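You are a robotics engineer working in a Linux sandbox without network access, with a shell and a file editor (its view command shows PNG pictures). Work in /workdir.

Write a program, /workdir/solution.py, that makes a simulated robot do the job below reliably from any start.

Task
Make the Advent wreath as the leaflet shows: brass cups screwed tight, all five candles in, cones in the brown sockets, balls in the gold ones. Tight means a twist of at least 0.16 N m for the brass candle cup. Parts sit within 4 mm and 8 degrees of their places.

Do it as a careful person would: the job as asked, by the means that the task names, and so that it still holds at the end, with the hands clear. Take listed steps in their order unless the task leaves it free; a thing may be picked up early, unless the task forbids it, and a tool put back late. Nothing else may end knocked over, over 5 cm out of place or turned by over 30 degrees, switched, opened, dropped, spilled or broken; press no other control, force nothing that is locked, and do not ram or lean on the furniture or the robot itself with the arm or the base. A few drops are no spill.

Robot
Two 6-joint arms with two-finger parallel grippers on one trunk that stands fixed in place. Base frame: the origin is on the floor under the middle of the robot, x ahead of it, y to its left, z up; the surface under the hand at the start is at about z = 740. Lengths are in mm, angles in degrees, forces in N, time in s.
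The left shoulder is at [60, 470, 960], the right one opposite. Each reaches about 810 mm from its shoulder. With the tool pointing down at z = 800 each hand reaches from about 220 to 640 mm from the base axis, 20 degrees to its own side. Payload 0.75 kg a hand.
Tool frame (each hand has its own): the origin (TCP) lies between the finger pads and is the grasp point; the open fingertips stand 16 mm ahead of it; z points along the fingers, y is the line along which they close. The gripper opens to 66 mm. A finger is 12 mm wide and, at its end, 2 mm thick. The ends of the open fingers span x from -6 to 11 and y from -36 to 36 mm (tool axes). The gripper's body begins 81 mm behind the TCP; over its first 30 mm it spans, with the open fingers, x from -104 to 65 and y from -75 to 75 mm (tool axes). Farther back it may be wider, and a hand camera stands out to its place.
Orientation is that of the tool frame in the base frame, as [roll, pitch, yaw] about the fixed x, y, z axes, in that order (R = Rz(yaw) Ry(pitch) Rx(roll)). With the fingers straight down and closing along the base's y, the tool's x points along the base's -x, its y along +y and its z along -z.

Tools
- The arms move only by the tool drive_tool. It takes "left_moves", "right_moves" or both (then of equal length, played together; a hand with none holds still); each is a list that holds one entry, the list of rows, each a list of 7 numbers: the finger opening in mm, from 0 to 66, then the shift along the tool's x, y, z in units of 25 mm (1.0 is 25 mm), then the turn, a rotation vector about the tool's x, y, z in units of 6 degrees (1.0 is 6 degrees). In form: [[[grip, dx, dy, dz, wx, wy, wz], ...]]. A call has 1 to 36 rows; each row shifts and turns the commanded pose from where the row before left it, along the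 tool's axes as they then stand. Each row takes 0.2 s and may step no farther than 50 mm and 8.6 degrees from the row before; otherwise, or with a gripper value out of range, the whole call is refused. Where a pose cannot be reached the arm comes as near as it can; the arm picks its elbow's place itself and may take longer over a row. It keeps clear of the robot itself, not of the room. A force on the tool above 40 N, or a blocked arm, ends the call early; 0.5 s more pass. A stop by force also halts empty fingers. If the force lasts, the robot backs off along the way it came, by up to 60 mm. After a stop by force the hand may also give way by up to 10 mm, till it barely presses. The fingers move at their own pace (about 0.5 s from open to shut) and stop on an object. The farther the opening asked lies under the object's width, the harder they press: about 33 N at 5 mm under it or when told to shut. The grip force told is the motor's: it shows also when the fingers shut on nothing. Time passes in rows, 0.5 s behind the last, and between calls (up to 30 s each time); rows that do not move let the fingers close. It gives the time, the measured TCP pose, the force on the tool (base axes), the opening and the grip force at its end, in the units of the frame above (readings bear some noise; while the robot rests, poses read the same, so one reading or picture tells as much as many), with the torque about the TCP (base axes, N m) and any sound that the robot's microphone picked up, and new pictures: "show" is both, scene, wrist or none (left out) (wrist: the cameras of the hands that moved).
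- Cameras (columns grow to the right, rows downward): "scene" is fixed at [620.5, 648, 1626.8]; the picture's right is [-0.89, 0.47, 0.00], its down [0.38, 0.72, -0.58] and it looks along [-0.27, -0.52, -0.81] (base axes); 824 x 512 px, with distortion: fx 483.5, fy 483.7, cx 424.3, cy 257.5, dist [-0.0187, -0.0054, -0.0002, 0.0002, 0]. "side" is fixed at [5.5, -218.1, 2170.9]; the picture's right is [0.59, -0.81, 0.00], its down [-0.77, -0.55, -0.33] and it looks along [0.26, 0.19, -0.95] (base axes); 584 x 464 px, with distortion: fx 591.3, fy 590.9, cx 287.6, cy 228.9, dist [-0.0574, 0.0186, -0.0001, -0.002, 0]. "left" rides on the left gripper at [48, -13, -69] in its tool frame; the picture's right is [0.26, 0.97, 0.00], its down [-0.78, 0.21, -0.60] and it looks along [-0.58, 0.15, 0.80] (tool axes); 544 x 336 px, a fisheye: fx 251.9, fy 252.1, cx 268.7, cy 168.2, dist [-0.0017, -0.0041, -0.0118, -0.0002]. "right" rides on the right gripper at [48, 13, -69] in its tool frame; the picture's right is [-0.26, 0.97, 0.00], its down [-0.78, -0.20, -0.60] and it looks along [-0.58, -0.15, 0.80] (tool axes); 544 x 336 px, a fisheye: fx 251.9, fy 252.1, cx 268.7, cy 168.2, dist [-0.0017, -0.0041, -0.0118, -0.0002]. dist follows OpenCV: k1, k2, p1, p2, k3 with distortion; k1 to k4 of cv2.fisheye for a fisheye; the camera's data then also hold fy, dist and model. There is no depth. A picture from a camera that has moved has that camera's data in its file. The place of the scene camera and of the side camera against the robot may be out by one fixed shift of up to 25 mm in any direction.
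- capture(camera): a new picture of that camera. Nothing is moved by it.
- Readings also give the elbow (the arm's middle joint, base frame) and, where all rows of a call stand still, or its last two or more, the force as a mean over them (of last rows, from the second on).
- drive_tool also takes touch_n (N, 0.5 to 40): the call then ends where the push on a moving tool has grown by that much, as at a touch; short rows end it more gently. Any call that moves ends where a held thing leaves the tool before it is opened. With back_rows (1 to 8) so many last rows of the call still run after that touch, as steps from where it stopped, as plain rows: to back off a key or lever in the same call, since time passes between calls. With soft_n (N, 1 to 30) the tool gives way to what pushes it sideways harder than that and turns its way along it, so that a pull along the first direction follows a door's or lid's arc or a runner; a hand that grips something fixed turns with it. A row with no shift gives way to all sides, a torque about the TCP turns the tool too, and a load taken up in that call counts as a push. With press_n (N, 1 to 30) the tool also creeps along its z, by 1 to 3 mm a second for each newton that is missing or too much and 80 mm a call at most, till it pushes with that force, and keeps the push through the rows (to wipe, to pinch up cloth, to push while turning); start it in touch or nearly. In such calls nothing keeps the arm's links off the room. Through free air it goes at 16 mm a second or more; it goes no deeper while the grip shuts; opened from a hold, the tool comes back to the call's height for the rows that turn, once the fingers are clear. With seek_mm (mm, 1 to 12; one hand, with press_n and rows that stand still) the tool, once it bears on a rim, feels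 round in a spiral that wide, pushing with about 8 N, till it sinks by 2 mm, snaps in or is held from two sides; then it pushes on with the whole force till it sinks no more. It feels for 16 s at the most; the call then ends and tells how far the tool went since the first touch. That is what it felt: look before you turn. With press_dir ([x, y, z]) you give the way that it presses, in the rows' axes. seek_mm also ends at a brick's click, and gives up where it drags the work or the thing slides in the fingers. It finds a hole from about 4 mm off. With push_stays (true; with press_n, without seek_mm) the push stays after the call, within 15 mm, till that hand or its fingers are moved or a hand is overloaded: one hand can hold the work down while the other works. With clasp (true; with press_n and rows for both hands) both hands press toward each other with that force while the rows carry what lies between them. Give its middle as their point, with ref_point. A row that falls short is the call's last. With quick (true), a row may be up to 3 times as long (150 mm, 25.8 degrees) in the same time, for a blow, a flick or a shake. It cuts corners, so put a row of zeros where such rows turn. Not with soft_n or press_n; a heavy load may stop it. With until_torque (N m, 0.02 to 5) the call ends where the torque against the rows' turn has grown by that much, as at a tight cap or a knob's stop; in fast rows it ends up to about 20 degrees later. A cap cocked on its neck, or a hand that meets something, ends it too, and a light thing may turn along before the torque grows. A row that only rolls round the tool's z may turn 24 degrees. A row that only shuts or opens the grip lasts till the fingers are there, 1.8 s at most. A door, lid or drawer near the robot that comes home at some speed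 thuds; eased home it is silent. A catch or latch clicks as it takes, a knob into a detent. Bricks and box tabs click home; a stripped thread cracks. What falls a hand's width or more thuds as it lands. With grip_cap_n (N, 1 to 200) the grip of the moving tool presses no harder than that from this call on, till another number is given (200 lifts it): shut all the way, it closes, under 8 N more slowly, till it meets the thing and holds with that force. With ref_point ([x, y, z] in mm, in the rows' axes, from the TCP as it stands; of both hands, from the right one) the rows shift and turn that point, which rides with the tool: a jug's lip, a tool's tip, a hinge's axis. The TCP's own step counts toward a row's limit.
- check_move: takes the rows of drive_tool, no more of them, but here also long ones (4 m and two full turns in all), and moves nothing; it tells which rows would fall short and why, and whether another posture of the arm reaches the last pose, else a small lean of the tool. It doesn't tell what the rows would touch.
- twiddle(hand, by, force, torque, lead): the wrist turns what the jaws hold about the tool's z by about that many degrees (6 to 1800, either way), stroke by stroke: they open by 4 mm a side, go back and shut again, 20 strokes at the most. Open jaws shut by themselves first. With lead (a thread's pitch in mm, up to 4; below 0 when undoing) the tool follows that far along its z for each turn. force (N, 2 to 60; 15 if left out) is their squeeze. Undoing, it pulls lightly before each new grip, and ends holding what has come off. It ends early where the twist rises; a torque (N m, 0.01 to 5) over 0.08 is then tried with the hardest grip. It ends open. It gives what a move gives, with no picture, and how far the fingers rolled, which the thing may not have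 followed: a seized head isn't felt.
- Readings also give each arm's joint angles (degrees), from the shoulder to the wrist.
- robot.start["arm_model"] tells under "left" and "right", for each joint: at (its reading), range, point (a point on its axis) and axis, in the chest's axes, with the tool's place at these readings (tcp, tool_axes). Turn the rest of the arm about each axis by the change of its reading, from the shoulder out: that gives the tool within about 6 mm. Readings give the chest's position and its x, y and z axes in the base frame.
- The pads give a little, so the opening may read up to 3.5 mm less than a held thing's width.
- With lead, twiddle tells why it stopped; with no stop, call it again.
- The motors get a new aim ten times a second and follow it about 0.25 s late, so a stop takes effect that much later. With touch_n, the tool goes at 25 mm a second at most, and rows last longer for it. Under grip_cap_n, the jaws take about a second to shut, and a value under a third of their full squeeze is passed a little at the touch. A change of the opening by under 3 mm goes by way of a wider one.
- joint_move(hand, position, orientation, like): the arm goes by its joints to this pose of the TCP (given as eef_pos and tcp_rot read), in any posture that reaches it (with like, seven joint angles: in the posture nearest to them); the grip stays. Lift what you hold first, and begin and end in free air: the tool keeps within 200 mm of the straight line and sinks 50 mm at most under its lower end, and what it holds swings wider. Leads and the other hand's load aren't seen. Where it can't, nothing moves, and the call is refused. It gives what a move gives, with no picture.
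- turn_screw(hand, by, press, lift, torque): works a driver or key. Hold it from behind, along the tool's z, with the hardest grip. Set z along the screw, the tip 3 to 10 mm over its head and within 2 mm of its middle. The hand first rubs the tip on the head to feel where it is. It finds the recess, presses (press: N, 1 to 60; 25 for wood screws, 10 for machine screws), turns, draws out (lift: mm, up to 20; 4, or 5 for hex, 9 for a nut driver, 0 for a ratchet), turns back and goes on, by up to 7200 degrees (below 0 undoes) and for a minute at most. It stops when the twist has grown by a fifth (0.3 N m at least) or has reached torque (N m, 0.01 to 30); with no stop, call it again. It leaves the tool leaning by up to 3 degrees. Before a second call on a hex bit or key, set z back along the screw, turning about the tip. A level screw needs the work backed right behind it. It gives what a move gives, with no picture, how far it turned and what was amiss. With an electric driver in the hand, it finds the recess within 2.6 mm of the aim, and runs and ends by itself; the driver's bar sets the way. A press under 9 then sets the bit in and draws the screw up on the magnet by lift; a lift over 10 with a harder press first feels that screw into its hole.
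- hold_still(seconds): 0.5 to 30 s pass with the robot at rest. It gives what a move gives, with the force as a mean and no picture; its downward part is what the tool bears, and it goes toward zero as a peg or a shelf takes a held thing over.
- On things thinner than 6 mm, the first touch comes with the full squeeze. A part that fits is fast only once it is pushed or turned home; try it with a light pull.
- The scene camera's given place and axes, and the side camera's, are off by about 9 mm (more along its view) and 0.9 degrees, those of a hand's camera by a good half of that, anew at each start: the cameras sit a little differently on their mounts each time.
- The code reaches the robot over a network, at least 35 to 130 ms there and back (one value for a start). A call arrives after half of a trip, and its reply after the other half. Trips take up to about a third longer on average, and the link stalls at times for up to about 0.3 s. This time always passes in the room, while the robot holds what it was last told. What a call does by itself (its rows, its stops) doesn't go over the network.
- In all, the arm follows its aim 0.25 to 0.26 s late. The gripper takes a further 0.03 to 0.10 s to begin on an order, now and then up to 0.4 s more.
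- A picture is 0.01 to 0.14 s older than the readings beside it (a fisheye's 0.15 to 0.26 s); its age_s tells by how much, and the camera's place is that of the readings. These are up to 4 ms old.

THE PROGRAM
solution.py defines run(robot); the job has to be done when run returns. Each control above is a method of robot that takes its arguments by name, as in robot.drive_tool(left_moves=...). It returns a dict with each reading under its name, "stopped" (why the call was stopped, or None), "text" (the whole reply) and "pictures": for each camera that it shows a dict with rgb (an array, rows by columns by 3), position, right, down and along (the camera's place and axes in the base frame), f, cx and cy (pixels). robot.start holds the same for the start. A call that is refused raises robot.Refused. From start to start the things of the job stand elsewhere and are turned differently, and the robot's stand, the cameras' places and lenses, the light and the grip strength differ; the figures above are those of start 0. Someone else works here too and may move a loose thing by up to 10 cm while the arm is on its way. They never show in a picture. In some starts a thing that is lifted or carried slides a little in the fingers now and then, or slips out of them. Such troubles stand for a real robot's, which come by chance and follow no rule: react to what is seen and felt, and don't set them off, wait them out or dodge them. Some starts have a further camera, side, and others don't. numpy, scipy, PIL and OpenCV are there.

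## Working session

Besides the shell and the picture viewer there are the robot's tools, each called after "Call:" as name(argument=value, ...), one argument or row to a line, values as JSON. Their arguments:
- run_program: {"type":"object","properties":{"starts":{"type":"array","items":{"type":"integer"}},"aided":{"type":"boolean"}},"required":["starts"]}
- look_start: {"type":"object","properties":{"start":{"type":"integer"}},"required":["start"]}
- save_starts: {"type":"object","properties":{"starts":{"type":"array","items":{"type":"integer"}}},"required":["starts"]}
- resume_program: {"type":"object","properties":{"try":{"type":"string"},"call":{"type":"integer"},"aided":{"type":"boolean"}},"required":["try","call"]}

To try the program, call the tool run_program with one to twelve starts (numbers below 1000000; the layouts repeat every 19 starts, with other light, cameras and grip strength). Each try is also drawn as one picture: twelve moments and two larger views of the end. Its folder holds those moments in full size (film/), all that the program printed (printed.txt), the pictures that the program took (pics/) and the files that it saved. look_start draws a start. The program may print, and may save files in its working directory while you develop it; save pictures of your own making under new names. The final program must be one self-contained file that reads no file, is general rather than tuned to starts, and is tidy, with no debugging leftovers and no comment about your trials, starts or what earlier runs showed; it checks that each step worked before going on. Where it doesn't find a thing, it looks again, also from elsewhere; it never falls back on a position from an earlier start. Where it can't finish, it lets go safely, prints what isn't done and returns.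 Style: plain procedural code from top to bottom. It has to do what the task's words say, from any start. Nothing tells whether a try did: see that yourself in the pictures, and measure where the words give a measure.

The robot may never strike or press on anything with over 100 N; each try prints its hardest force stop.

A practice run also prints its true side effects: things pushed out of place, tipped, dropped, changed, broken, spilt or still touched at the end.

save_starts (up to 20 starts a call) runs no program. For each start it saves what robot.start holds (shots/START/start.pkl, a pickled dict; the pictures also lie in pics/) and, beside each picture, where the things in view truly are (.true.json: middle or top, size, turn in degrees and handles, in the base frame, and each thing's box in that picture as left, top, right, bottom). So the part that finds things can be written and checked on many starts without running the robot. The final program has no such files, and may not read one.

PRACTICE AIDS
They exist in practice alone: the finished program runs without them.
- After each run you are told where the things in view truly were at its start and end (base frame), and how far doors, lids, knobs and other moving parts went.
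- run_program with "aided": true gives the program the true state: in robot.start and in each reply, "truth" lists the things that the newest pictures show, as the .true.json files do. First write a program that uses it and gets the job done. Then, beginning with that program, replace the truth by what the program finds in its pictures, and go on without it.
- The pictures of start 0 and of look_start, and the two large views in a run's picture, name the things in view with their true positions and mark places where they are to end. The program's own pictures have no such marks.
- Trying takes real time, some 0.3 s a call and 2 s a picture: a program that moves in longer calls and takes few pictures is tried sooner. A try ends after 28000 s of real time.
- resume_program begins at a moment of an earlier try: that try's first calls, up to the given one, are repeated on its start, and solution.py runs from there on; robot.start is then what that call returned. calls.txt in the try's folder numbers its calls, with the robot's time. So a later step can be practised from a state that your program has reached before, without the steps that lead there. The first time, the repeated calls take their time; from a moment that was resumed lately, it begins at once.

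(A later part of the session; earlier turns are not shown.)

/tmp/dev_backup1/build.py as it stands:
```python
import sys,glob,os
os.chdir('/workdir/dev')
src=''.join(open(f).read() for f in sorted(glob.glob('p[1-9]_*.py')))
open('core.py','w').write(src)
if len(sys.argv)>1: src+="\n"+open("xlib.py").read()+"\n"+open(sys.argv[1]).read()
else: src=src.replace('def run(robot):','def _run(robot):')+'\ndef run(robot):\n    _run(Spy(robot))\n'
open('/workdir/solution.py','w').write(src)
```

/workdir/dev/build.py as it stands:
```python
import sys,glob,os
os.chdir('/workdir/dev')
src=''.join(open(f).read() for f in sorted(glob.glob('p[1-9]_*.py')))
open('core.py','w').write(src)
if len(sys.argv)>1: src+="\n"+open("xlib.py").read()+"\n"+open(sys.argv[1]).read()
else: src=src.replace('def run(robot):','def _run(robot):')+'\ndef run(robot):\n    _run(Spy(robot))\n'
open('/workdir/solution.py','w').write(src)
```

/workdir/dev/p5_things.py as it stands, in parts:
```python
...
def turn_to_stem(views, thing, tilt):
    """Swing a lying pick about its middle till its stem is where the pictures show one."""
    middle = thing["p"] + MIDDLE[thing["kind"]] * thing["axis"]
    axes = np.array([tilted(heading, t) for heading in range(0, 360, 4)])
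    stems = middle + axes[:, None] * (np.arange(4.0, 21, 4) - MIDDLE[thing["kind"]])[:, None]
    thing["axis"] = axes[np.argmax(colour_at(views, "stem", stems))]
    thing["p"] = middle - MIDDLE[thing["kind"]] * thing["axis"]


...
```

```bash
cd /workdir/runs; cat > /workdir/dev/lg <<'E'
#!/bin/bash
# lg RUN [pattern to exclude]
f=$(ls -d /workdir/runs/$1* | head -1)/debug.txt
grep -v -E -e ' cal |survey|seated\?|follow|  part |   miss' ${2:+-e "$2"} $f | sed -E 's/np.float64//g; s/ +/ /g; s/\[ /[/g' | cut -c1-${3:-220}
E
chmod +x /workdir/dev/lg; /workdir/dev/lg 012_start0 | head -120
```

```text
c97 t114 find ring [n635 s0.85 p[390.6 12.2 740.4] sp[0.2 0.2 0.3]] [-0.17 0.09 1.07]
c97 t114 leaflet [606. 20. 740.] 3.00 61.69
c97 t114 box rack [480. -320. 740.] 90.00 0.49
c97 t114 box block [350. 330. 740.] 0.00 0.61
```

```bash
cd /workdir/dev; sed -i 's/tilted(heading, t) for/tilted(heading, tilt) for/' p5_things.py; cat >> build.py <<'E'
import symtable,builtins
top=symtable.symtable(src,'solution.py','exec'); known={s.get_name() for s in top.get_symbols() if s.is_assigned() or s.is_imported() or s.is_namespace()}|set(dir(builtins)); used=set()
def walk(t):
    for s in t.get_symbols():
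        if s.is_global() and s.is_referenced():
            used.add(s.get_name())
            if s.get_name() not in known: print('UNDEFINED',s.get_name(),'in',t.get_name())
    for c in t.get_children(): walk(c)
walk(top)
un=[n for n in known-set(dir(builtins))-used if n!='run']
if un: print('unused',un)
E
python3 build.py
```

```text
unused ['slices', '_time']
```

Call:
run_program(
  starts=[0,3],
  aided=true,
)

```text
start 0: the program ran to its end; ended at 842 s after 558 calls; force stops 0; side effects: none; picture: runs/013_start0/film.png
truly, at the start (base frame, mm): fir wreath ring middle [392.0, 12.0, 759.0], turned -179.0 degrees; red candle middle [483.0, -238.0, 821.0], turned -89.0 degrees; pine cone pick middle [226.0, 222.0, 775.0], turned 143.0 degrees; gold ball pick middle [571.0, 417.0, 774.0], turned 174.0 degrees; red candle middle [484.0, -294.0, 821.0], turned -89.0 degrees; pine cone pick middle [267.0, 460.0, 775.0], turned 140.0 degrees; gold ball pick middle [470.0, 220.0, 773.0], turned 137.0 degrees; red candle middle [485.0, -350.0, 821.0], turned -89.0 degrees; pine cone pick middle [430.0, 461.0, 775.0], turned 76.0 degrees; gold ball pick middle [491.0, 511.0, 774.0], turned 16.0 degrees; red candle middle [485.0, -406.0, 821.0], turned -89.0 degrees; pine cone pick middle [351.0, 249.0, 775.0], turned -166.0 degrees; gold ball pick middle [586.0, 323.0, 774.0], turned 10.0 degrees; white pillar candle middle [379.0, -416.0, 790.0], turned 177.0 degrees; brass candle cup middle [407.0, -284.0, 758.0], turned 174.0 degrees; brass candle cup middle [213.0, -312.0, 758.0], turned 160.0 degrees
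truly, at the end (base frame, mm): fir wreath ring middle [393.0, 12.0, 759.0], turned -180.0 degrees; red candle middle [483.0, -238.0, 821.0], turned -89.0 degrees; pine cone pick middle [226.0, 222.0, 775.0], turned 143.0 degrees; gold ball pick middle [571.0, 417.0, 774.0], turned 174.0 degrees; red candle middle [484.0, -294.0, 821.0], turned -89.0 degrees; pine cone pick middle [267.0, 460.0, 775.0], turned 140.0 degrees; gold ball pick middle [470.0, 220.0, 773.0], turned 137.0 degrees; red candle middle [485.0, -350.0, 821.0], turned -89.0 degrees; pine cone pick middle [430.0, 461.0, 775.0], turned 76.0 degrees; gold ball pick middle [491.0, 511.0, 774.0], turned 16.0 degrees; red candle middle [485.0, -406.0, 821.0], turned -89.0 degrees; pine cone pick middle [351.0, 249.0, 775.0], turned -166.0 degrees; gold ball pick middle [586.0, 323.0, 774.0], turned 10.0 degrees; white pillar candle middle [379.0, -416.0, 790.0], turned 177.0 degrees; brass candle cup middle [407.0, -284.0, 758.0], turned 174.0 degrees; brass candle cup middle [213.0, -312.0, 758.0], turned 160.0 degrees
Trouble: the fingers did not get round a cup
Trouble: a part slipped out of the right hand
Trouble: no stud is within reach
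Trouble: no stud is within reach
Trouble: no stud is within reach
Trouble: no stud is within reach
Giving up: no stud is within reach
Not done: brass cups screwed tight (2 missing)
Not done: pillar candle in the dish (1 missing)
Not done: cones in the brown sockets (4 missing)
Not done: balls in the gold sockets (4 missing)
Not done: red candles in the cups (4 missing)

start 3: the program ran to its end; ended at 1168 s after 794 calls; force stops 0; side effects: none; picture: runs/013_start3/film.png
truly, at the start (base frame, mm): fir wreath ring middle [426.0, -67.0, 759.0], turned -91.0 degrees; red candle middle [522.0, -272.0, 821.0], turned -88.0 degrees; pine cone pick middle [656.0, 313.0, 775.0], turned -60.0 degrees; gold ball pick middle [568.0, 160.0, 774.0], turned -44.0 degrees; red candle middle [523.0, -328.0, 821.0], turned -88.0 degrees; pine cone pick middle [464.0, 143.0, 775.0], turned 12.0 degrees; gold ball pick middle [293.0, 160.0, 773.0], turned -133.0 degrees; red candle middle [525.0, -384.0, 821.0], turned -88.0 degrees; pine cone pick middle [296.0, 450.0, 775.0], turned -17.0 degrees; gold ball pick middle [682.0, 238.0, 774.0], turned 5.0 degrees; red candle middle [527.0, -440.0, 821.0], turned -88.0 degrees; pine cone pick middle [578.0, 302.0, 775.0], turned -41.0 degrees; gold ball pick middle [275.0, 385.0, 774.0], turned 180.0 degrees; white pillar candle middle [610.0, -386.0, 790.0], turned 49.0 degrees; brass candle cup middle [347.0, -437.0, 758.0], turned -7.0 degrees; brass candle cup middle [417.0, -362.0, 758.0], turned -137.0 degrees
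truly, at the end (base frame, mm): fir wreath ring middle [422.0, -69.0, 759.0], turned -92.0 degrees; red candle middle [522.0, -272.0, 821.0], turned -88.0 degrees; pine cone pick middle [656.0, 313.0, 775.0], turned -60.0 degrees; gold ball pick middle [568.0, 160.0, 774.0], turned -44.0 degrees; red candle middle [523.0, -328.0, 821.0], turned -88.0 degrees; pine cone pick middle [464.0, 143.0, 775.0], turned 12.0 degrees; gold ball pick middle [293.0, 160.0, 773.0], turned -133.0 degrees; red candle middle [525.0, -384.0, 821.0], turned -88.0 degrees; pine cone pick middle [296.0, 450.0, 775.0], turned -17.0 degrees; gold ball pick middle [682.0, 238.0, 774.0], turned 5.0 degrees; red candle middle [527.0, -440.0, 821.0], turned -88.0 degrees; pine cone pick middle [578.0, 302.0, 775.0], turned -41.0 degrees; gold ball pick middle [275.0, 385.0, 774.0], turned 180.0 degrees; white pillar candle middle [610.0, -386.0, 790.0], turned 49.0 degrees; brass candle cup middle [340.0, 21.0, 780.0], turned 55.0 degrees; brass candle cup middle [333.0, -151.0, 780.0], turned -130.0 degrees
Trouble: no stud is within reach
Trouble: no stud is within reach
Trouble: no stud is within reach
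Trouble: no stud is within reach
Trouble: no stud is within reach
Trouble: no stud is within reach
Giving up: no stud is within reach
Not done: brass cups screwed tight (1 missing)
Not done: pillar candle in the dish (1 missing)
Not done: cones in the brown sockets (4 missing)
Not done: balls in the gold sockets (4 missing)
Not done: red candles in the cups (4 missing)
```

```bash
/workdir/dev/lg 013_start0 | head -130
```

```text
c97 t113 find ring [n625 s0.83 p[390.2 11.6 740.1] sp[0.2 0.1 0.3]] [-0. 0.05 0.97]
c97 t113 leaflet [600. 20. 740.] 3.00 61.98
c97 t113 box rack [480. -320. 740.] 90.00 0.48
c97 t113 box block [350. 330. 740.] 0.00 0.59
c97 t113 routes 10 [(15.5, 'right', 0, 8), (14.8, 'right', 12, 8)]
c97 t113 pick right cup [280.52 -502.04 739.69] None 0
c100 t137 #31 right locate cup [n108 s0.94 p[279.1 -501.7 740.3] sp[0.2 0.1 0.5]] [280.52 -502.04 739.69] [0. -0. 1.]
c103 t140 #32 right locate cup [n155 s0.94 p[279.4 -501.2 740.3] sp[0.2 0.1 0.2]] [279.14 -501.68 740.27] [-0.01 0. 1. ]
c105 t142 gripped 28.00 32.90
c108 t144 #33 right held cup [n94 s0.85 p[281.7 -500.4 784.9] sp[0.4 0.2 0.5]] [94, 94] [0.83 -0. 35.89] [1.15 0.06 35.87] [0.02 0.01 -1. ] 28.00
c108 t144 place right cup 8 True
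c111 t149 #34 right held cup [n87 s0.78 p[305.7 -76.7 802.3] sp[0.4 0.4 0.7]] [59, 87] SLID [1.15 0.06 35.87] [1.9 -0.33 35.29] [-0.01 0.01 -1. ] 28.00
c111 t149 #34 right ring [n171 s0.90 p[390.6 12.3 740.3] sp[0.2 0.2 0.3]] [0.16 -0.1 0.98]
c114 t151 #35 right held cup [n100 s0.89 p[305.4 -75.6 778.6] sp[0.1 0.1 0.1]] [100, 104] [1.9 -0.33 35.29] [1.9 -0.33 35.29] [-0.01 0.01 -1. ] 28.00
c114 t151 #35 right ring [n182 s0.91 p[390. 11.8 739.9] sp[0.2 0.2 0.2]] [0.1 -0.01 1.05]
c116 t153 lower 5.00 [1.15 1.91 -0.18] [0. -1.9 7.4] 28.00 
c116 t153 try cup 0 0.18
c119 t155 #36 right held cup [n110 s0.96 p[304.2 -75.9 773.1] sp[0.3 0.3 0.6]] [77, 110] SLID [1.9 -0.33 35.29] [2.83 -0.27 34.75] [-0.01 0.02 -1. ] 28.00
c119 t155 #36 right ring [n170 s0.87 p[389.9 11.9 740.1] sp[0.2 0.2 0.2]] [0.12 0.02 1.11]
c121 t157 lower 5.00 [-0.36 -0.3 -3.89] [-2.7 -6. 3.7] 28.00 
c122 t159 lower 11.89 [0. 0.12 -4. ] [-4.4 -5.8 15.9] 28.00 
c122 t159 try cup 1 4.00
c127 t163 #37 right ring [n256 s0.80 p[391.2 12.6 740.1] sp[0.2 0.2 0.3]] [0.12 0. 1.03]
c127 t163 #37 placed cup [n64 s0.56 p[306.6 -75.5 763.3] sp[0.5 0.3 1.2]] [0.17 -0.32 1.35] 1.16 [('fir wr', [393.0, 13.0, 759.0], -179.0, 0, [740.0, 778.0])]
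c130 t165 #38 right locate cup [n86 s0.75 p[306.2 -74.9 764.9] sp[0.4 0.4 1.1]] [306.48 -75.21 762. ] [0.01 -0.03 1. ]
c133 t167 #39 right locate cup [n149 s0.91 p[305.6 -75.3 766.5] sp[0.1 0.2 0.3]] [306.15 -74.86 764.88] [-0.02 -0.03 1. ]
c138 t182 stroke 303.93 [-2.12 -1.03 31.69] [0.2 -0.1 3.1 -0.02 0. 0.12] 27.60 None
c142 t196 stroke 608.24 [-1.63 -0.44 31.39] [0.1 -0.7 0.4 -0.09 0.08 0.1 ] 27.20 None
c146 t211 stroke 912.60 [-1.92 -0.21 30.98] [-0.5 -0.5 0.3 0.11 -0.05 0.11] 27.40 None
c150 t223 stroke 1064.57 [-2.11 -1.22 30.58] [0.7 -0.4 -0.6 -0.12 -0.1 -0.23] 27.50 stopped in row 18 (right hand): the torque grew by the amoun
c157 t228 twists [0.15 0.14 0.16 0.24 0.23 0.24] 0.11 [-1.8 -1. -2.9 0.06 -0.12 0.35]
c162 t232 #40 right ring [n278 s0.87 p[390.2 12.1 740.4] sp[0.2 0.2 0.3]] [0.08 0.1 -0.06]
c162 t232 tight [('fir wr', [392.0, 12.0, 759.0], 180.0, 0, [740.0, 778.0])]
c162 t232 routes 7 [(14.8, 'right', 12, 11), (14.1, 'right', 24, 11)]
c162 t232 pick right cup [634.68 -255.5 740.02] None 12
c165 t238 #41 right locate cup [n104 s0.99 p[635.2 -255.3 740.1] sp[0.3 0.1 0.5]] [634.68 -255.5 740.02] [-0. -0.01 1. ]
c169 t241 #42 right locate cup [n121 s0.89 p[635.4 -255. 740.1] sp[0.2 0.1 0.3]] [635.17 -255.26 740.11] [-0. -0. 1.]
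c169 t241 TROUBLE the fingers did not get round a cup
c211 t286 find ring [n533 s0.81 p[390.7 11.8 740. ] sp[0.2 0.2 0.4]] [-0.32 -0.11 -0.17]
c211 t286 leaflet [600. 20. 740.] 3.00 42.84
c211 t286 box rack [480. -320. 740.] 90.00 0.48
c211 t286 box block [350. 330. 740.] 0.00 0.63
c211 t286 routes 7 [(14.8, 'right', 12, 11), (14.1, 'right', 24, 11)]
c211 t286 pick right cup [634.15 -255.14 739.97] None 12
c214 t312 #55 right locate cup [n120 s0.98 p[634.9 -255.3 739.6] sp[0.3 0.1 0.4]] [634.15 -255.14 739.97] [-0.01 0. 1. ]
c217 t314 #56 right locate cup [n165 s0.92 p[635. -255.3 739.6] sp[0.2 0.1 0.2]] [634.92 -255.33 739.55] [-0.01 0. 1. ]
c220 t317 gripped 27.80 33.30
c223 t319 #57 right held cup [n91 s0.81 p[633.8 -256.3 777.2] sp[0.6 0.2 0.4]] [91, 105] [4.35 0. 33.87] [4.09 0.35 34.04] [-0.18 -0. -0.98] 27.80
c223 t319 place right cup 11 True
c224 t322 TROUBLE a part slipped out of the right hand
c266 t373 find ring [n790 s0.82 p[389.9 12.3 740.4] sp[0.2 0.1 0.3]] [0.03 0.04 -0.1 ]
c266 t373 leaflet [606. 20. 740.] 3.00 58.45
c266 t373 box rack [480. -320. 740.] 90.00 0.46
c266 t373 box block [350. 330. 740.] 0.00 0.56
c266 t373 routes 7 [(14.8, 'right', 12, 11), (14.1, 'right', 24, 11)]
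c266 t373 pick right cup [634.9 -263.93 739.6 ] None 12
c269 t398 #70 right locate cup [n121 s0.97 p[634.8 -264. 739.3] sp[0.3 0.1 0.4]] [634.9 -263.93 739.6 ] [-0.01 0. 1. ]
c272 t401 #71 right locate cup [n171 s0.94 p[634.6 -264. 739.5] sp[0.2 0.1 0.2]] [634.8 -264. 739.27] [-0.02 0.01 1. ]
c274 t403 gripped 27.70 32.60
c277 t406 #72 right held cup [n103 s0.90 p[633.9 -264. 778.6] sp[0.5 0.2 0.4]] [103, 109] [5.54 0. 33.85] [5. 0.2 34.27] [-0.19 -0. -0.98] 27.70
c277 t406 place right cup 11 True
c280 t410 #73 right held cup [n90 s0.76 p[470.2 -71.4 803.5] sp[0.6 0.5 0.5]] [68, 90] SLID [5. 0.2 34.27] [5.36 0.26 32.21] [-0.13 -0. -0.99] 27.70
c280 t410 #73 right ring [n97 s0.84 p[390.9 13.3 739.9] sp[0.2 0.3 0.4]] [0.09 -0.14 -0.27]
c283 t413 #74 right held cup [n91 s0.77 p[477. -73.3 779.1] sp[0.1 0.1 0.1]] [91, 98] [5.36 0.26 32.21] [5.36 0.26 32.21] [-0.13 -0. -0.99] 27.70
c283 t413 #74 right ring [n54 s0.52 p[390.4 13.2 740.1] sp[0.2 0.5 0.5]] [0.04 -0.12 -1.2 ]
c286 t416 lower 5.00 [0.65 0.38 -3.31] [-5.4 -5.9 4.6] 27.70 
c287 t417 lower 11.31 [0.81 0.63 -3.5 ] [-7.8 -7.2 10.5] 27.50 
c287 t417 try cup 0 3.50
c292 t421 #75 right ring [n135 s0.70 p[389. 10.7 739.2] sp[0.2 0.3 0.3]] [-0.04 0.06 0.15]
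c292 t421 #75 placed cup [n100 s0.83 p[475. -75.5 765.8] sp[0.4 0.2 0.7]] [-0.46 -0.21 3.77] 0.78 [('fir wr', [392.0, 13.0, 759.0], 180.0, 0, [740.0, 778.0])]
c295 t423 #76 right locate cup [n104 s0.90 p[476.4 -74.1 766.2] sp[0.3 0.2 0.8]] [475.5 -75.33 762. ] [-0. -0. 1.]
c298 t426 #77 right locate cup [n142 s0.92 p[477.5 -73.7 766.5] sp[0.2 0.1 0.3]] [476.4 -74.1 766.17] [-0.04 -0.02 1. ]
c303 t440 stroke 304.16 [-0.35 1.05 31.77] [3.3 2.9 4.1 0.05 0.07 0.07] 27.30 None
c307 t454 stroke 608.57 [-1.3 -1.29 30.89] [1.1 0.1 6.5 -0.09 0.18 0.12] 27.50 None
c311 t469 stroke 913.35 [-0.99 0.2 31.08] [3. 2. 2.3 -0.03 0.23 0.08] 27.30 None
c315 t482 stroke 1081.41 [-1.58 -0.99 31.1 ] [-4.2 -4.7 -2.7 0.13 -0.11 -0.24] 27.30 stopped in row 20 (right hand): the torque grew by the amoun
c320 t486 twists [0.2 0.22 0.22 0.26] 0.08 [-0.1 -0.6 -3. 0.08 0.11 0.34]
c325 t490 #78 right ring [n127 s0.78 p[391.6 12.9 739.7] sp[0.2 0.3 0.5]] [-0.17 0.05 0.49]
c325 t490 tight [('fir wr', [393.0, 13.0, 759.0], -180.0, 0, [740.0, 778.0])]
c328 t494 #79 right ring [n284 s0.95 p[391.6 13.1 739.8] sp[0.1 0.1 0.2]] [0.09 0.08 0.34]
c334 t501 spread 43.60 0.10 [-0.01 -0.14 4.15]
c335 t502 turned 0 43.60 [5.7 9.6 -5.9 0.15 0.11 -0.05] [-0.1 -0.22 4.15]
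c339 t506 #80 right ring [n263 s0.93 p[391.8 12.6 739.9] sp[0.1 0.1 0.2]] [0.09 0.04 0.44]
c339 t506 TROUBLE no stud is within reach
c381 t553 find ring [n649 s0.81 p[391. 12.2 740.5] sp[0.2 0.2 0.3]] [-0.11 -0.15 0.35]
c381 t553 leaflet [600. 20. 740.] 3.00 60.24
c381 t553 box rack [480. -325. 740.] 90.00 0.48
c381 t553 box block [350. 330. 740.] 0.00 0.60
c384 t578 #93 right ring [n271 s0.94 p[391.5 12.7 740.1] sp[0.1 0.1 0.1]] [0.13 0.08 0.44]
c388 t582 spread 39.10 0.00 [0.56 0.67 -0.52]
c389 t583 turned 0 39.10 [3.3 4.8 1.3 -0.12 -0.09 -0.08] [0.56 0.66 -0.51]
c393 t587 #94 right ring [n280 s0.94 p[391.5 12.9 739.8] sp[0.1 0.1 0.2]] [0.14 0.04 0.43]
c393 t587 TROUBLE no stud is within reach
c435 t631 find ring [n535 s0.81 p[391.3 12.6 739.9] sp[0.2 0.2 0.3]] [-0.41 0.03 0.4 ]
c435 t631 leaflet [600. 20. 740.] 3.00 44.10
c435 t631 box rack [480. -320. 740.] 90.00 0.49
c435 t631 box block [350. 330. 740.] 0.00 0.63
c438 t657 #107 right ring [n274 s0.94 p[391.5 12.8 739.8] sp[0.1 0.1 0.1]] [0.11 0.08 0.43]
c442 t661 spread 38.40 0.00 [-0.18 -0.56 -0.72]
c443 t662 turned 0 38.40 [-1.6 -2.3 -1.7 -0.12 -0.28 -0.07] [-0.16 -0.54 -0.72]
c447 t666 #108 right ring [n280 s0.93 p[391.5 12.8 740. ] sp[0.1 0.1 0.2]] [0.1 0.05 0.48]
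c447 t666 TROUBLE no stud is within reach
c489 t716 find ring [n811 s0.81 p[391. 12.4 740.4] sp[0.2 0.1 0.4]] [-0.28 -0.12 0.38]
c489 t716 leaflet [606. 20. 740.] 3.00 58.07
c489 t716 box rack [480. -320. 740.] 90.00 0.47
c489 t716 box block [350. 330. 740.] 0.00 0.56
c492 t742 #121 right ring [n273 s0.95 p[391.3 12.7 739.9] sp[0.1 0.1 0.1]] [0.16 0.06 0.52]
c495 t746 spread 40.10 0.10 [0.48 0.48 0.1 ]
c496 t746 turned 0 40.10 [-1.3 -2.1 -0.6 0. -0.15 -0.01] [0.48 0.48 0.1 ]
c500 t750 #122 right ring [n279 s0.94 p[391.6 12.5 739.9] sp[0.1 0.1 0.2]] [0.14 0.07 0.49]
c500 t750 TROUBLE no stud is within reach
c542 t796 find ring [n632 s0.78 p[391.2 12.4 739.8] sp[0.2 0.2 0.4]] [-0.57 -0.18 0.35]
c542 t796 leaflet [600. 20. 740.] 3.00 60.32
c542 t796 box rack [480. -320. 740.] 90.00 0.48
c542 t796 box block [350. 330. 740.] 0.00 0.61
c545 t825 #135 right ring [n276 s0.95 p[391.3 12.8 740.1] sp[0.1 0.1 0.1]] [0.14 0.07 0.48]
c548 t829 spread 39.20 0.00 [0.3 0.12 -0.59]
c549 t830 turned 0 39.20 [4.1 5.9 1.8 -0.21 0.03 -0.01] [0.3 0.12 -0.59]
c553 t833 #136 right ring [n276 s0.94 p[390.9 12.3 739.8] sp[0.1 0.1 0.2]] [0.18 0.02 0.54]
c558 t842 END
```

```bash
cd /workdir; dev/lg 013_start3 'locate|held| ring \[|box|leaflet' | head -62; grep -E '^c16[3-9] ' runs/013_start0/replies.txt | cut -c1-300; grep -E '^c22[2-5] ' runs/013_start0/replies.txt | cut -c1-400
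```

```text
c97 t120 routes 10 [(15.6, 'right', 0, 5), (15.0, 'right', 0, 5)]
c97 t120 pick right cup [346.95 -438.58 739.96] None 0
c109 t152 gripped 27.60 23.10
c112 t154 place right cup 5 True
c120 t164 lower 5.00 [0.87 1.15 -1.79] [0.5 -0.6 1.9] 27.60 
c120 t164 try cup 0 1.79
c128 t171 lower 5.00 [-0.11 0.36 -5.18] [-2.8 -5.7 0.7] 27.50 
c129 t172 lower 13.18 [0.27 0.62 -5.29] [-5.7 -11.4 9.8] 27.50 
c129 t172 try cup 1 5.29
c134 t176 #37 placed cup [n103 s0.92 p[343.2 17.8 765.2] sp[0.3 0.2 0.8]] [0.24 0.35 3.15] 0.37 [('fir wr', [426.0, -68.0, 759.0], -91.0, 0, [740.0, 778.0]), ('brass ', [342.0, 21.0, 783.0], 47.0, 0, [765.0, 801.0])]
c148 t199 stroke 304.68 [-0.57 -2.36 33.27] [-2.6 -3.9 3.6 0.03 0.04 0.08] 27.80 None
c152 t214 stroke 609.53 [-1.47 -2.54 31.46] [-0.4 -2.2 0.3 0. 0.04 0.1 ] 27.70 None
c156 t230 stroke 914.30 [-1.96 -2.54 30.55] [-1.7 -4.9 -0.5 0.07 0.04 0.09] 28.00 None
c160 t243 stroke 1087.66 [-1.46 -2.32 30.57] [-1.7 -2. 0.1 0.1 -0.05 -0.27] 27.10 stopped in row 20 (right hand): the torque grew by the amoun
c165 t247 twists [0.13 0.2 0.23 0.27] 0.09 [1.8 2.1 -1.5 -0.09 0.01 0.36]
c170 t251 tight [('fir wr', [426.0, -69.0, 759.0], -91.0, 0, [740.0, 778.0]), ('brass ', [342.0, 20.0, 780.0], 56.0, 0, [762.0, 798.0])]
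c170 t251 routes 7 [(15.0, 'right', 0, 8), (14.9, 'right', 12, 8)]
c170 t251 pick right cup [415.6 -364.52 739.85] None 0
c182 t266 gripped 27.40 23.20
c185 t268 place right cup 8 True
c196 t280 lower 5.00 [2.6 4.23 1.04] [-0.7 -0.3 1.1] 27.40 
c196 t280 try cup 0 -1.04
c205 t288 lower 5.00 [3.12 2.83 -0.1 ] [-0.8 -1.5 3.3] 27.40 
c205 t288 try cup 1 0.10
c213 t295 lower 5.00 [2.88 4.12 1.56] [0.1 1. 0.9] 27.40 
c213 t295 try cup 2 -1.56
c222 t304 lower 5.00 [2.08 3.46 0.44] [0.4 -0.2 2.1] 27.40 
c222 t304 try cup 3 -0.44
c230 t311 lower 5.00 [2.18 2.44 -0.39] [-2. -0.6 1.6] 27.40 
c230 t311 try cup 4 0.39
c238 t318 lower 5.00 [2.02 2.69 -0.02] [-1.4 -1.4 3.5] 27.40 
c238 t318 try cup 5 0.02
c250 t329 lower 5.00 [1.73 2.18 -0.29] [-0.7 -2.5 4.8] 27.40 
c250 t329 try cup 6 0.29
c257 t335 lower 5.00 [1.75 0.8 -0.91] [-1.4 -2.8 5.5] 27.40 
c257 t335 try cup 7 0.91
c265 t342 lower 5.00 [0.58 1.38 -3.16] [-2.2 -1.5 0.8] 27.40 
c266 t343 lower 11.16 [0.7 1.17 -3.96] [-5.6 -5.1 10.8] 27.40 
c266 t343 try cup 8 3.96
c271 t347 #55 placed cup [n71 s0.68 p[339.6 -155.6 762.6] sp[0.4 0.4 1.1]] [0.73 0.01 0.58] 0.24 [('fir wr', [426.0, -68.0, 759.0], -91.0, 0, [740.0, 778.0]), ('brass ', [338.0, -152.0, 783.0], -135.0, 0, [765.0, 801.0])
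c283 t367 stroke 303.50 [1.07 1.39 33.94] [-0.1 0.4 -0.2 -0.01 -0.18 0.1 ] 27.40 None
c287 t381 stroke 608.18 [1.69 0.49 33.04] [0.5 0.8 -2.9 0.12 -0.22 0.09] 27.20 None
c291 t398 stroke 912.84 [1.29 0.18 32.52] [-0.6 -0.2 0.1 -0.01 -0.2 0.07] 27.40 None
c295 t408 stroke 1079.18 [2.07 -0.01 32.34] [1. 1.7 1.4 -0.21 -0.04 -0.31] 27.30 stopped in row 20 (right hand): the torque grew by the amoun
c299 t412 twists [0.21 0.24 0.29] 0.07 [-2.2 -3. 4.4 0.12 -0.06 0.36]
c304 t416 tight [('fir wr', [427.0, -69.0, 759.0], -91.0, 0, [740.0, 778.0]), ('brass ', [339.0, -153.0, 780.0], -129.0, 0, [762.0, 798.0])]
c304 t416 routes 4 [(14.4, 'right', 0, 11), (12.6, 'right', 12, 11)]
c304 t416 pick right cup [256.99 -330.14 739.66] None 0
c312 t426 gripped 27.40 23.40
c315 t428 place right cup 11 True
c332 t452 lower 5.00 [1.33 -0.81 0.51] [-6.7 -4.8 5.5] 27.40 
c332 t452 try cup 0 -0.51
c346 t464 lower 5.00 [3.22 -0.44 1.35] [-3.7 -3. 4.5] 27.40 
c346 t464 try cup 2 -1.35
c354 t470 lower 5.00 [2.75 1.14 1.43] [-7.1 -5.3 3.5] 27.40 
c354 t470 try cup 3 -1.43
c363 t478 lower 5.00 [1.6 0.28 1.06] [-3.4 -2.4 4.9] 27.40 
c363 t478 try cup 4 -1.06
c381 t493 lower 5.00 [1.64 -0.02 0.75] [-3.7 -3.2 5.1] 27.40 
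c381 t493 try cup 6 -0.75
c394 t504 lower 5.00 [0.65 0.11 -3.3 ] [-6.2 -6.2 2. ] 27.50 
c395 t505 lower 11.30 [1. 0.25 -3.4 ] [-3.1 -3.7 9.3] 27.50 
c163 t236.7 drive_tool right {'right_moves': 18} pos[634.4, -256.5, 827.0] F[1.0, 0.2, 2.0] T[0.02, 0.09, -0.03] g50.5/0.0  
c164 t237.6 drive_tool right {'right_moves': 2} pos[638.4, -251.5, 836.6] F[-5.2, -2.5, -1.1] T[-0.04, -0.07, -0.06] g50.5/0.0  
c166 t238.7 drive_tool right {'right_moves': 2} pos[632.9, -249.6, 826.8] F[4.5, 2.1, 0.9] T[0.02, 0.04, 0.04] g50.5/0.2  
c167 t240.2 drive_tool right {'right_moves': 4} pos[640.9, -247.6, 791.3] F[-9.0, -3.5, 1.3] T[-0.01, 0.0, 0.05] g50.5/0.1  
c168 t241.2 drive_tool right {'right_moves': 2} pos[647.6, -241.4, 806.5] F[-4.3, -1.2, 0.5] T[0.0, 0.1, -0.07] g50.5/0.0  
c222 t319.2 drive_tool right {'right_moves': 2} pos[633.0, -257.4, 812.8] F[5.9, 2.8, -1.1] T[-0.02, 0.11, 0.05] g27.8/32.8  
c224 t321.5 drive_tool right {'right_moves': 16} pos[626.8, -250.6, 934.3] F[-10.0, -4.8, -1.0] T[0.13, 0.01, 0.06] g0.0/25.8 stopped in row 8 (right hand): the held thing left the tool; the commanded pose is now the measured one ['stopped in row 8 (right hand): the held thing left the tool; the commanded pose is now the measured one']
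c225 t322.2 joint_move left {'position': [253.82590190735857, 401.1777792589389, 1031.386716048182], 'like': [20.0, -29.8, 0.0, 124.1, -0.3, 85.1, 1.6], 'orientation': [179.67074053225443, 1.353695628792401, 161.74397430071218]} pos[252.1, 401.5, 1028.0] F[0.8, 0.9, -0.7] T[0.02, 0.01, -0.07] g66.1/0.0  
```

```bash
cd /workdir/dev; wc -l p*_*.py; cat p1_base.py p2_motion.py
```

```text
  115 p1_base.py
  181 p2_motion.py
  224 p3_vision.py
  197 p4_ring.py
  362 p5_things.py
  199 p6_plan.py
  303 p7_skills.py
  105 p8_run.py
   53 p9_debug.py
 1739 total
"""Assemble the Advent wreath in the leaflet's order: cups, pillar, cones, balls, red candles.

Lengths are in mm. Each arm first calibrates itself and its camera against the ring;
after that every grasp and insertion is aimed by fitting outlines in the wrist pictures.
"""
import cv2
import numpy as np
from scipy.optimize import least_squares
from scipy.spatial.distance import cdist
from scipy.spatial.transform import Rotation

# ---------------------------------------------------------------- geometry

TABLE = 740.0
UP = np.array([0.0, 0.0, 1.0])
SIDE = {"left": 1.0, "right": -1.0}
OTHER = {"left": "right", "right": "left"}
UPPER_ARM, ELBOW_STEP, FOREARM, HAND_LENGTH = 300.0, 59.55, 300.0, 199.8
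JOINT_LOW = np.radians([-170, -100, 24, -170, -100, -170])
JOINT_HIGH = np.radians([170, 67, 172, 170, 122, 170])
OPEN = 66.0

ARM = {}      # per hand: readings, command, calibration, what it holds
WORLD = {}    # the robot and all that is known about the table


class Trouble(Exception):
    """A step did not work; the caller may look again and retry."""


def unit(v):
    return v / (np.linalg.norm(v, axis=-1, keepdims=True) + 1e-12)


def rot_y(a):
    c, s = np.cos(a), np.sin(a)
    return np.array([[c, 0, s], [0, 1, 0], [-s, 0, c]])


def rot_z(a):
    c, s = np.cos(a), np.sin(a)
    return np.array([[c, -s, 0], [s, c, 0], [0, 0, 1]])


def from_vector(v):
    return cv2.Rodrigues(np.asarray(v, float))[0]


def to_vector(R):
    return Rotation.from_matrix(R).as_rotvec()


def pointing(yaw, pitch=0.0):
    """Tool axes: fingers down, leaning forward by pitch toward the direction yaw (degrees)."""
    return rot_z(np.radians(yaw)) @ rot_y(np.radians(180.0 - pitch))


def shoulder(hand):
    return np.array([60.0, 470.0 * SIDE[hand], 960.0])


def bearing(hand, point):
    d = np.asarray(point, float)[:2] - shoulder(hand)[:2]
    return np.degrees(np.arctan2(d[1], d[0]))


def chain(hand, q):
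    """Tool place and axes, and each joint's place and axis."""
    R1 = rot_z(q[0])
    R2 = R1 @ rot_y(q[1])
    R3 = R2 @ rot_y(q[2])
    R4 = R3 @ rot_z(q[3])
    R5 = R4 @ rot_y(q[4])
    R6 = R5 @ rot_z(q[5])
    base = shoulder(hand)
    elbow = base + R2 @ [ELBOW_STEP, 0, UPPER_ARM]
    wrist = elbow + FOREARM * R3[:, 2]
    places = np.array([base, base, elbow, wrist, wrist, wrist])
    axes = np.array([UP, R2[:, 1], R3[:, 1], R4[:, 2], R5[:, 1], R6[:, 2]])
    return wrist + HAND_LENGTH * R6[:, 2], R6, places, axes


def forward(hand, q):
    return chain(hand, q)[:2]


def jacobian(hand, q, point=None):
    p, _, places, axes = chain(hand, q)
    return np.vstack([np.cross(axes, (p if point is None else point) - places).T, axes.T])


def inverse(hand, p, R):
    """Joint angles for a tool pose (elbow up, wrist bent down), or None if out of reach."""
    w = p - HAND_LENGTH * R[:, 2] - shoulder(hand)
    reach = np.hypot(w[0], w[1])
    link, step = np.hypot(ELBOW_STEP, UPPER_ARM), np.arctan2(ELBOW_STEP, UPPER_ARM)
    cosine = (w @ w - link ** 2 - FOREARM ** 2) / (2 * link * FOREARM)
    if abs(cosine) > 1:
        return None
    bend = np.arccos(cosine)
    waist = np.arctan2(w[1], w[0])
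    lean = np.arctan2(reach, w[2]) - np.arctan2(FOREARM * np.sin(bend), link + FOREARM * np.cos(bend)) - step
    M = (rot_z(waist) @ rot_y(lean + bend + step)).T @ R
    return np.array([waist, lean, bend + step, np.arctan2(M[1, 2], M[0, 2]),
                     np.arccos(np.clip(M[2, 2], -1, 1)), np.arctan2(M[2, 1], -M[2, 0])])


def joints_for(hand, p, R):
    """The motor angles that truly put the tool at this pose, or None if the arm cannot."""
    q = inverse(hand, np.asarray(p, float), R)
    if q is None:
        return None
    q = q - ARM[hand]["offset"]
    return q if np.all(q > JOINT_LOW) and np.all(q < JOINT_HIGH) else None


# ---------------------------------------------------------------- motion

# Friction: a moving joint comes to rest this far behind its aim.
LAG = np.radians([0.32, 0.66, 0.48, 0.10, 0.12, 0.25])


def read_pose(reply, hand):
    return (np.array(reply[hand + "_eef_pos"], float),
            Rotation.from_euler("xyz", reply[hand + "_tcp_rot"], degrees=True).as_matrix())


def note(reply):
    """Take over a reply's readings; the finely read tool pose sharpens the joint angles."""
    for hand, arm in ARM.items():
        if hand + "_eef_pos" not in reply:
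            continue
        s = -SIDE[hand]
        q = np.radians(np.array(reply[hand + "_joint angles"], float)[[0, 1, 3, 4, 5, 6]]) * [s, 1, 1, s, 1, s]
        p, R = read_pose(reply, hand)
        p0, R0 = forward(hand, q)
        weight = np.array([10.0] * 3 + [1200.0] * 3)
        J = jacobian(hand, q) * weight[:, None]
        error = np.r_[p - p0, to_vector(R @ R0.T)] * weight
        arm["q"] = q + np.linalg.solve(J.T @ J + 600.0 ** 2 * np.eye(6), J.T @ error)
        arm["p"], arm["R"] = forward(hand, arm["q"] + arm["offset"])
        arm["readings"] = list(reply[hand + "_joint angles"])
        arm["width"] = reply[hand + "_grip_width"]
        arm["squeeze"] = reply[hand + "_gripper_force"]
        arm["wrench"] = np.r_[reply[hand + "_ft_force"], reply[hand + "_wrist_torque"]]
    return reply


def droop(hand, q):
    """How far each joint settles beyond its command: the arm's weight, and a part learned on the way."""
    elbow, wrist = (chain(hand, q)[2][2:4] - shoulder(hand)) @ radial(q[0])
    return np.radians([0, (wrist + 0.6 * elbow) / 485, (wrist - elbow) / 540, 0, 0.07, 0]) + ARM[hand]["bias"]


def drive(hand, aims, grip=None, rest=0, **options):
    """Play a list of joint aims as rows of the drive tool; returns why it stopped early, or None."""
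    arm = ARM[hand]
    if grip is not None:
        arm["grip"] = float(np.clip(grip, 0, OPEN))
    p0, R0 = forward(hand, arm["command"])
    rows = []
    for q in aims:
        arm["command"] = q - droop(hand, q)
        p1, R1 = forward(hand, arm["command"])
        turn = to_vector(R0.T @ R1)
        n = int(max(np.linalg.norm(p1 - p0) / 45, np.degrees(np.linalg.norm(turn)) / 8)) + 1
        for k in range(n):
            shift = (R0 @ from_vector(turn * k / n)).T @ (p1 - p0) / n
            rows.append([arm["grip"], *(shift / 25).tolist(), *(np.degrees(turn) / n / 6).tolist()])
        p0, R0 = p1, R1
    rows += [[arm["grip"], 0, 0, 0, 0, 0, 0]] * rest
    for first in range(0, len(rows), 36):
        reply = note(WORLD["robot"].drive_tool(**{hand + "_moves": [rows[first:first + 36]]}, **options))
        if reply["stopped"] or "out of reach" in reply["text"]:
            arm["command"] = arm["q"].copy()
            if arm["held"] and "left the tool" in reply["text"]:
                arm["held"] = None
                raise Trouble("a part slipped out of the %s hand" % hand)
            return reply["stopped"] or "out of reach"
    return None


def anchor(hand):
    """In free air, give the arm an absolute command where it is, so that later rows start from a known one."""
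    arm = ARM[hand]
    command = arm["q"] - droop(hand, arm["q"])
    p, R = forward(hand, command)
    try:
        note(WORLD["robot"].joint_move(hand=hand, position=p.tolist(), like=arm["readings"],
                                       orientation=Rotation.from_matrix(R).as_euler("xyz", degrees=True).tolist()))
        arm["command"] = command
    except WORLD["robot"].Refused:
        pass


def follow(hand, path, grip=None, **options):
    """Move the joints through these angles, leading each by its friction lag."""
    arm = ARM[hand]
    aims, lead, last, run = [], np.zeros(6), arm["q"], np.zeros(6)
    for q in path:
        moving = np.abs(q - last) > np.radians(0.06)
        run = np.where(moving, run * (run * (q - last) > 0) + q - last, run)
        lead, last = np.sign(run) * LAG, np.where(moving, q, last)
        aims.append(q + lead)
    stopped = drive(hand, aims, grip, **options)
    if path and not stopped:
        DEBUG('   follow', hand, np.degrees(arm["q"] - path[-1]), np.sign(run) * (np.abs(run) > np.radians(1.5)), np.degrees(arm["bias"]))
        arm["bias"] += 0.2 * np.clip(arm["q"] - path[-1], -0.01, 0.01) * (np.abs(run) > np.radians(1.5))
    return stopped


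def line(hand, start, end, step=30.0):
    """Joint angles along a straight line between two tool poses, or None if out of reach."""
    (p0, R0), (p1, R1) = start, end
    turn = to_vector(R0.T @ R1)
    n = int(max(np.linalg.norm(p1 - p0) / step, np.degrees(np.linalg.norm(turn)) / 6)) + 1
    path = [joints_for(hand, p0 + (p1 - p0) * k / n, R0 @ from_vector(turn * k / n)) for k in range(1, n + 1)]
    return None if any(q is None for q in path) else path


def here(hand):
    return ARM[hand]["p"].copy(), ARM[hand]["R"].copy()


def move(hand, p, R, step=30.0, grip=None, **options):
    path = line(hand, here(hand), (np.asarray(p, float), R), step)
    if path is None:
        raise Trouble("the %s hand cannot reach %s" % (hand, np.round(p)))
    return follow(hand, path, grip, **options)


def tip_at(hand, tip):
    return ARM[hand]["p"] + ARM[hand]["R"] @ tip


def nudge(hand, tip, target, height=1.0, step=6.0, **options):
    """A slow, short move of a point of the tool. Waist and elbow stick and slip, so they are left at rest."""
    arm = ARM[hand]
    start = tip_at(hand, tip)
    free = [1, 3, 4] if abs(target[2] - start[2]) > height else [3, 4]
    n = int(np.linalg.norm(target - start) / step) + 1
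    q, aims = arm["q"].copy(), []
    for k in range(1, n + 1):
        for _ in range(2):
            p, R = forward(hand, q + arm["offset"])
            J = jacobian(hand, q + arm["offset"], p + R @ tip)[:len(free), free]
            miss = start + (target - start) * k / n - p - R @ tip
            q[free] += np.linalg.solve(J.T @ J + 100 * np.eye(len(free)), J.T @ miss[:len(free)])
        aims.append(q + np.sign(q - arm["q"]) * LAG)
    return drive(hand, aims, **options)


def settle(hand, tip, target, across=1.0, height=1.5, tries=4):
    """Nudge until that point of the tool has arrived."""
    for _ in range(tries):
        miss = target - tip_at(hand, tip)
        DEBUG('   miss', miss)
        if np.hypot(miss[0], miss[1]) < across and abs(miss[2]) < height:
            return
        if np.hypot(miss[0], miss[1]) > 4.5:
            move(hand, ARM[hand]["p"] + miss, ARM[hand]["R"], step=10)
        else:
            nudge(hand, tip, target, height)


def set_grip(hand, width):
    return drive(hand, [], width, rest=1)


def roll(hand, degrees, per_row, **options):
    """Turn the wrist alone, clockwise as the hand sees it; returns why it stopped early, or None."""
    arm = ARM[hand]
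    n = int(abs(degrees) / per_row) + 1
    reply = note(WORLD["robot"].drive_tool(**{hand + "_moves": [[[arm["grip"], 0, 0, 0, 0, 0, degrees / n / 6]] * n]},
                                           **options))
    arm["command"] = arm["q"].copy() if reply["stopped"] else arm["command"] + np.radians([0, 0, 0, 0, 0, degrees])
    return reply["stopped"]


def between(hand, q0, q1):
    """Joint angles evenly from one posture to another, in steps of about one drive row."""
    (p0, _), (p1, _) = forward(hand, q0), forward(hand, q1)
    n = int(max(np.linalg.norm(p1 - p0) / 36, np.degrees(np.abs(q1 - q0).max()) / 6)) + 1
    return [q0 + (q1 - q0) * k / n for k in range(1, n + 1)]


def swing(hand, p, R):
    """Go straight in joint space to a pose; only for use above everything on the table."""
    goal = joints_for(hand, p, R)
    if goal is None or follow(hand, between(hand, ARM[hand]["q"], goal)):
        raise Trouble("the %s hand did not get to %s" % (hand, np.round(p)))


def parking(hand):
    return np.array([250.0, 400 * SIDE[hand], 1030]), pointing(-20 * SIDE[hand])
```

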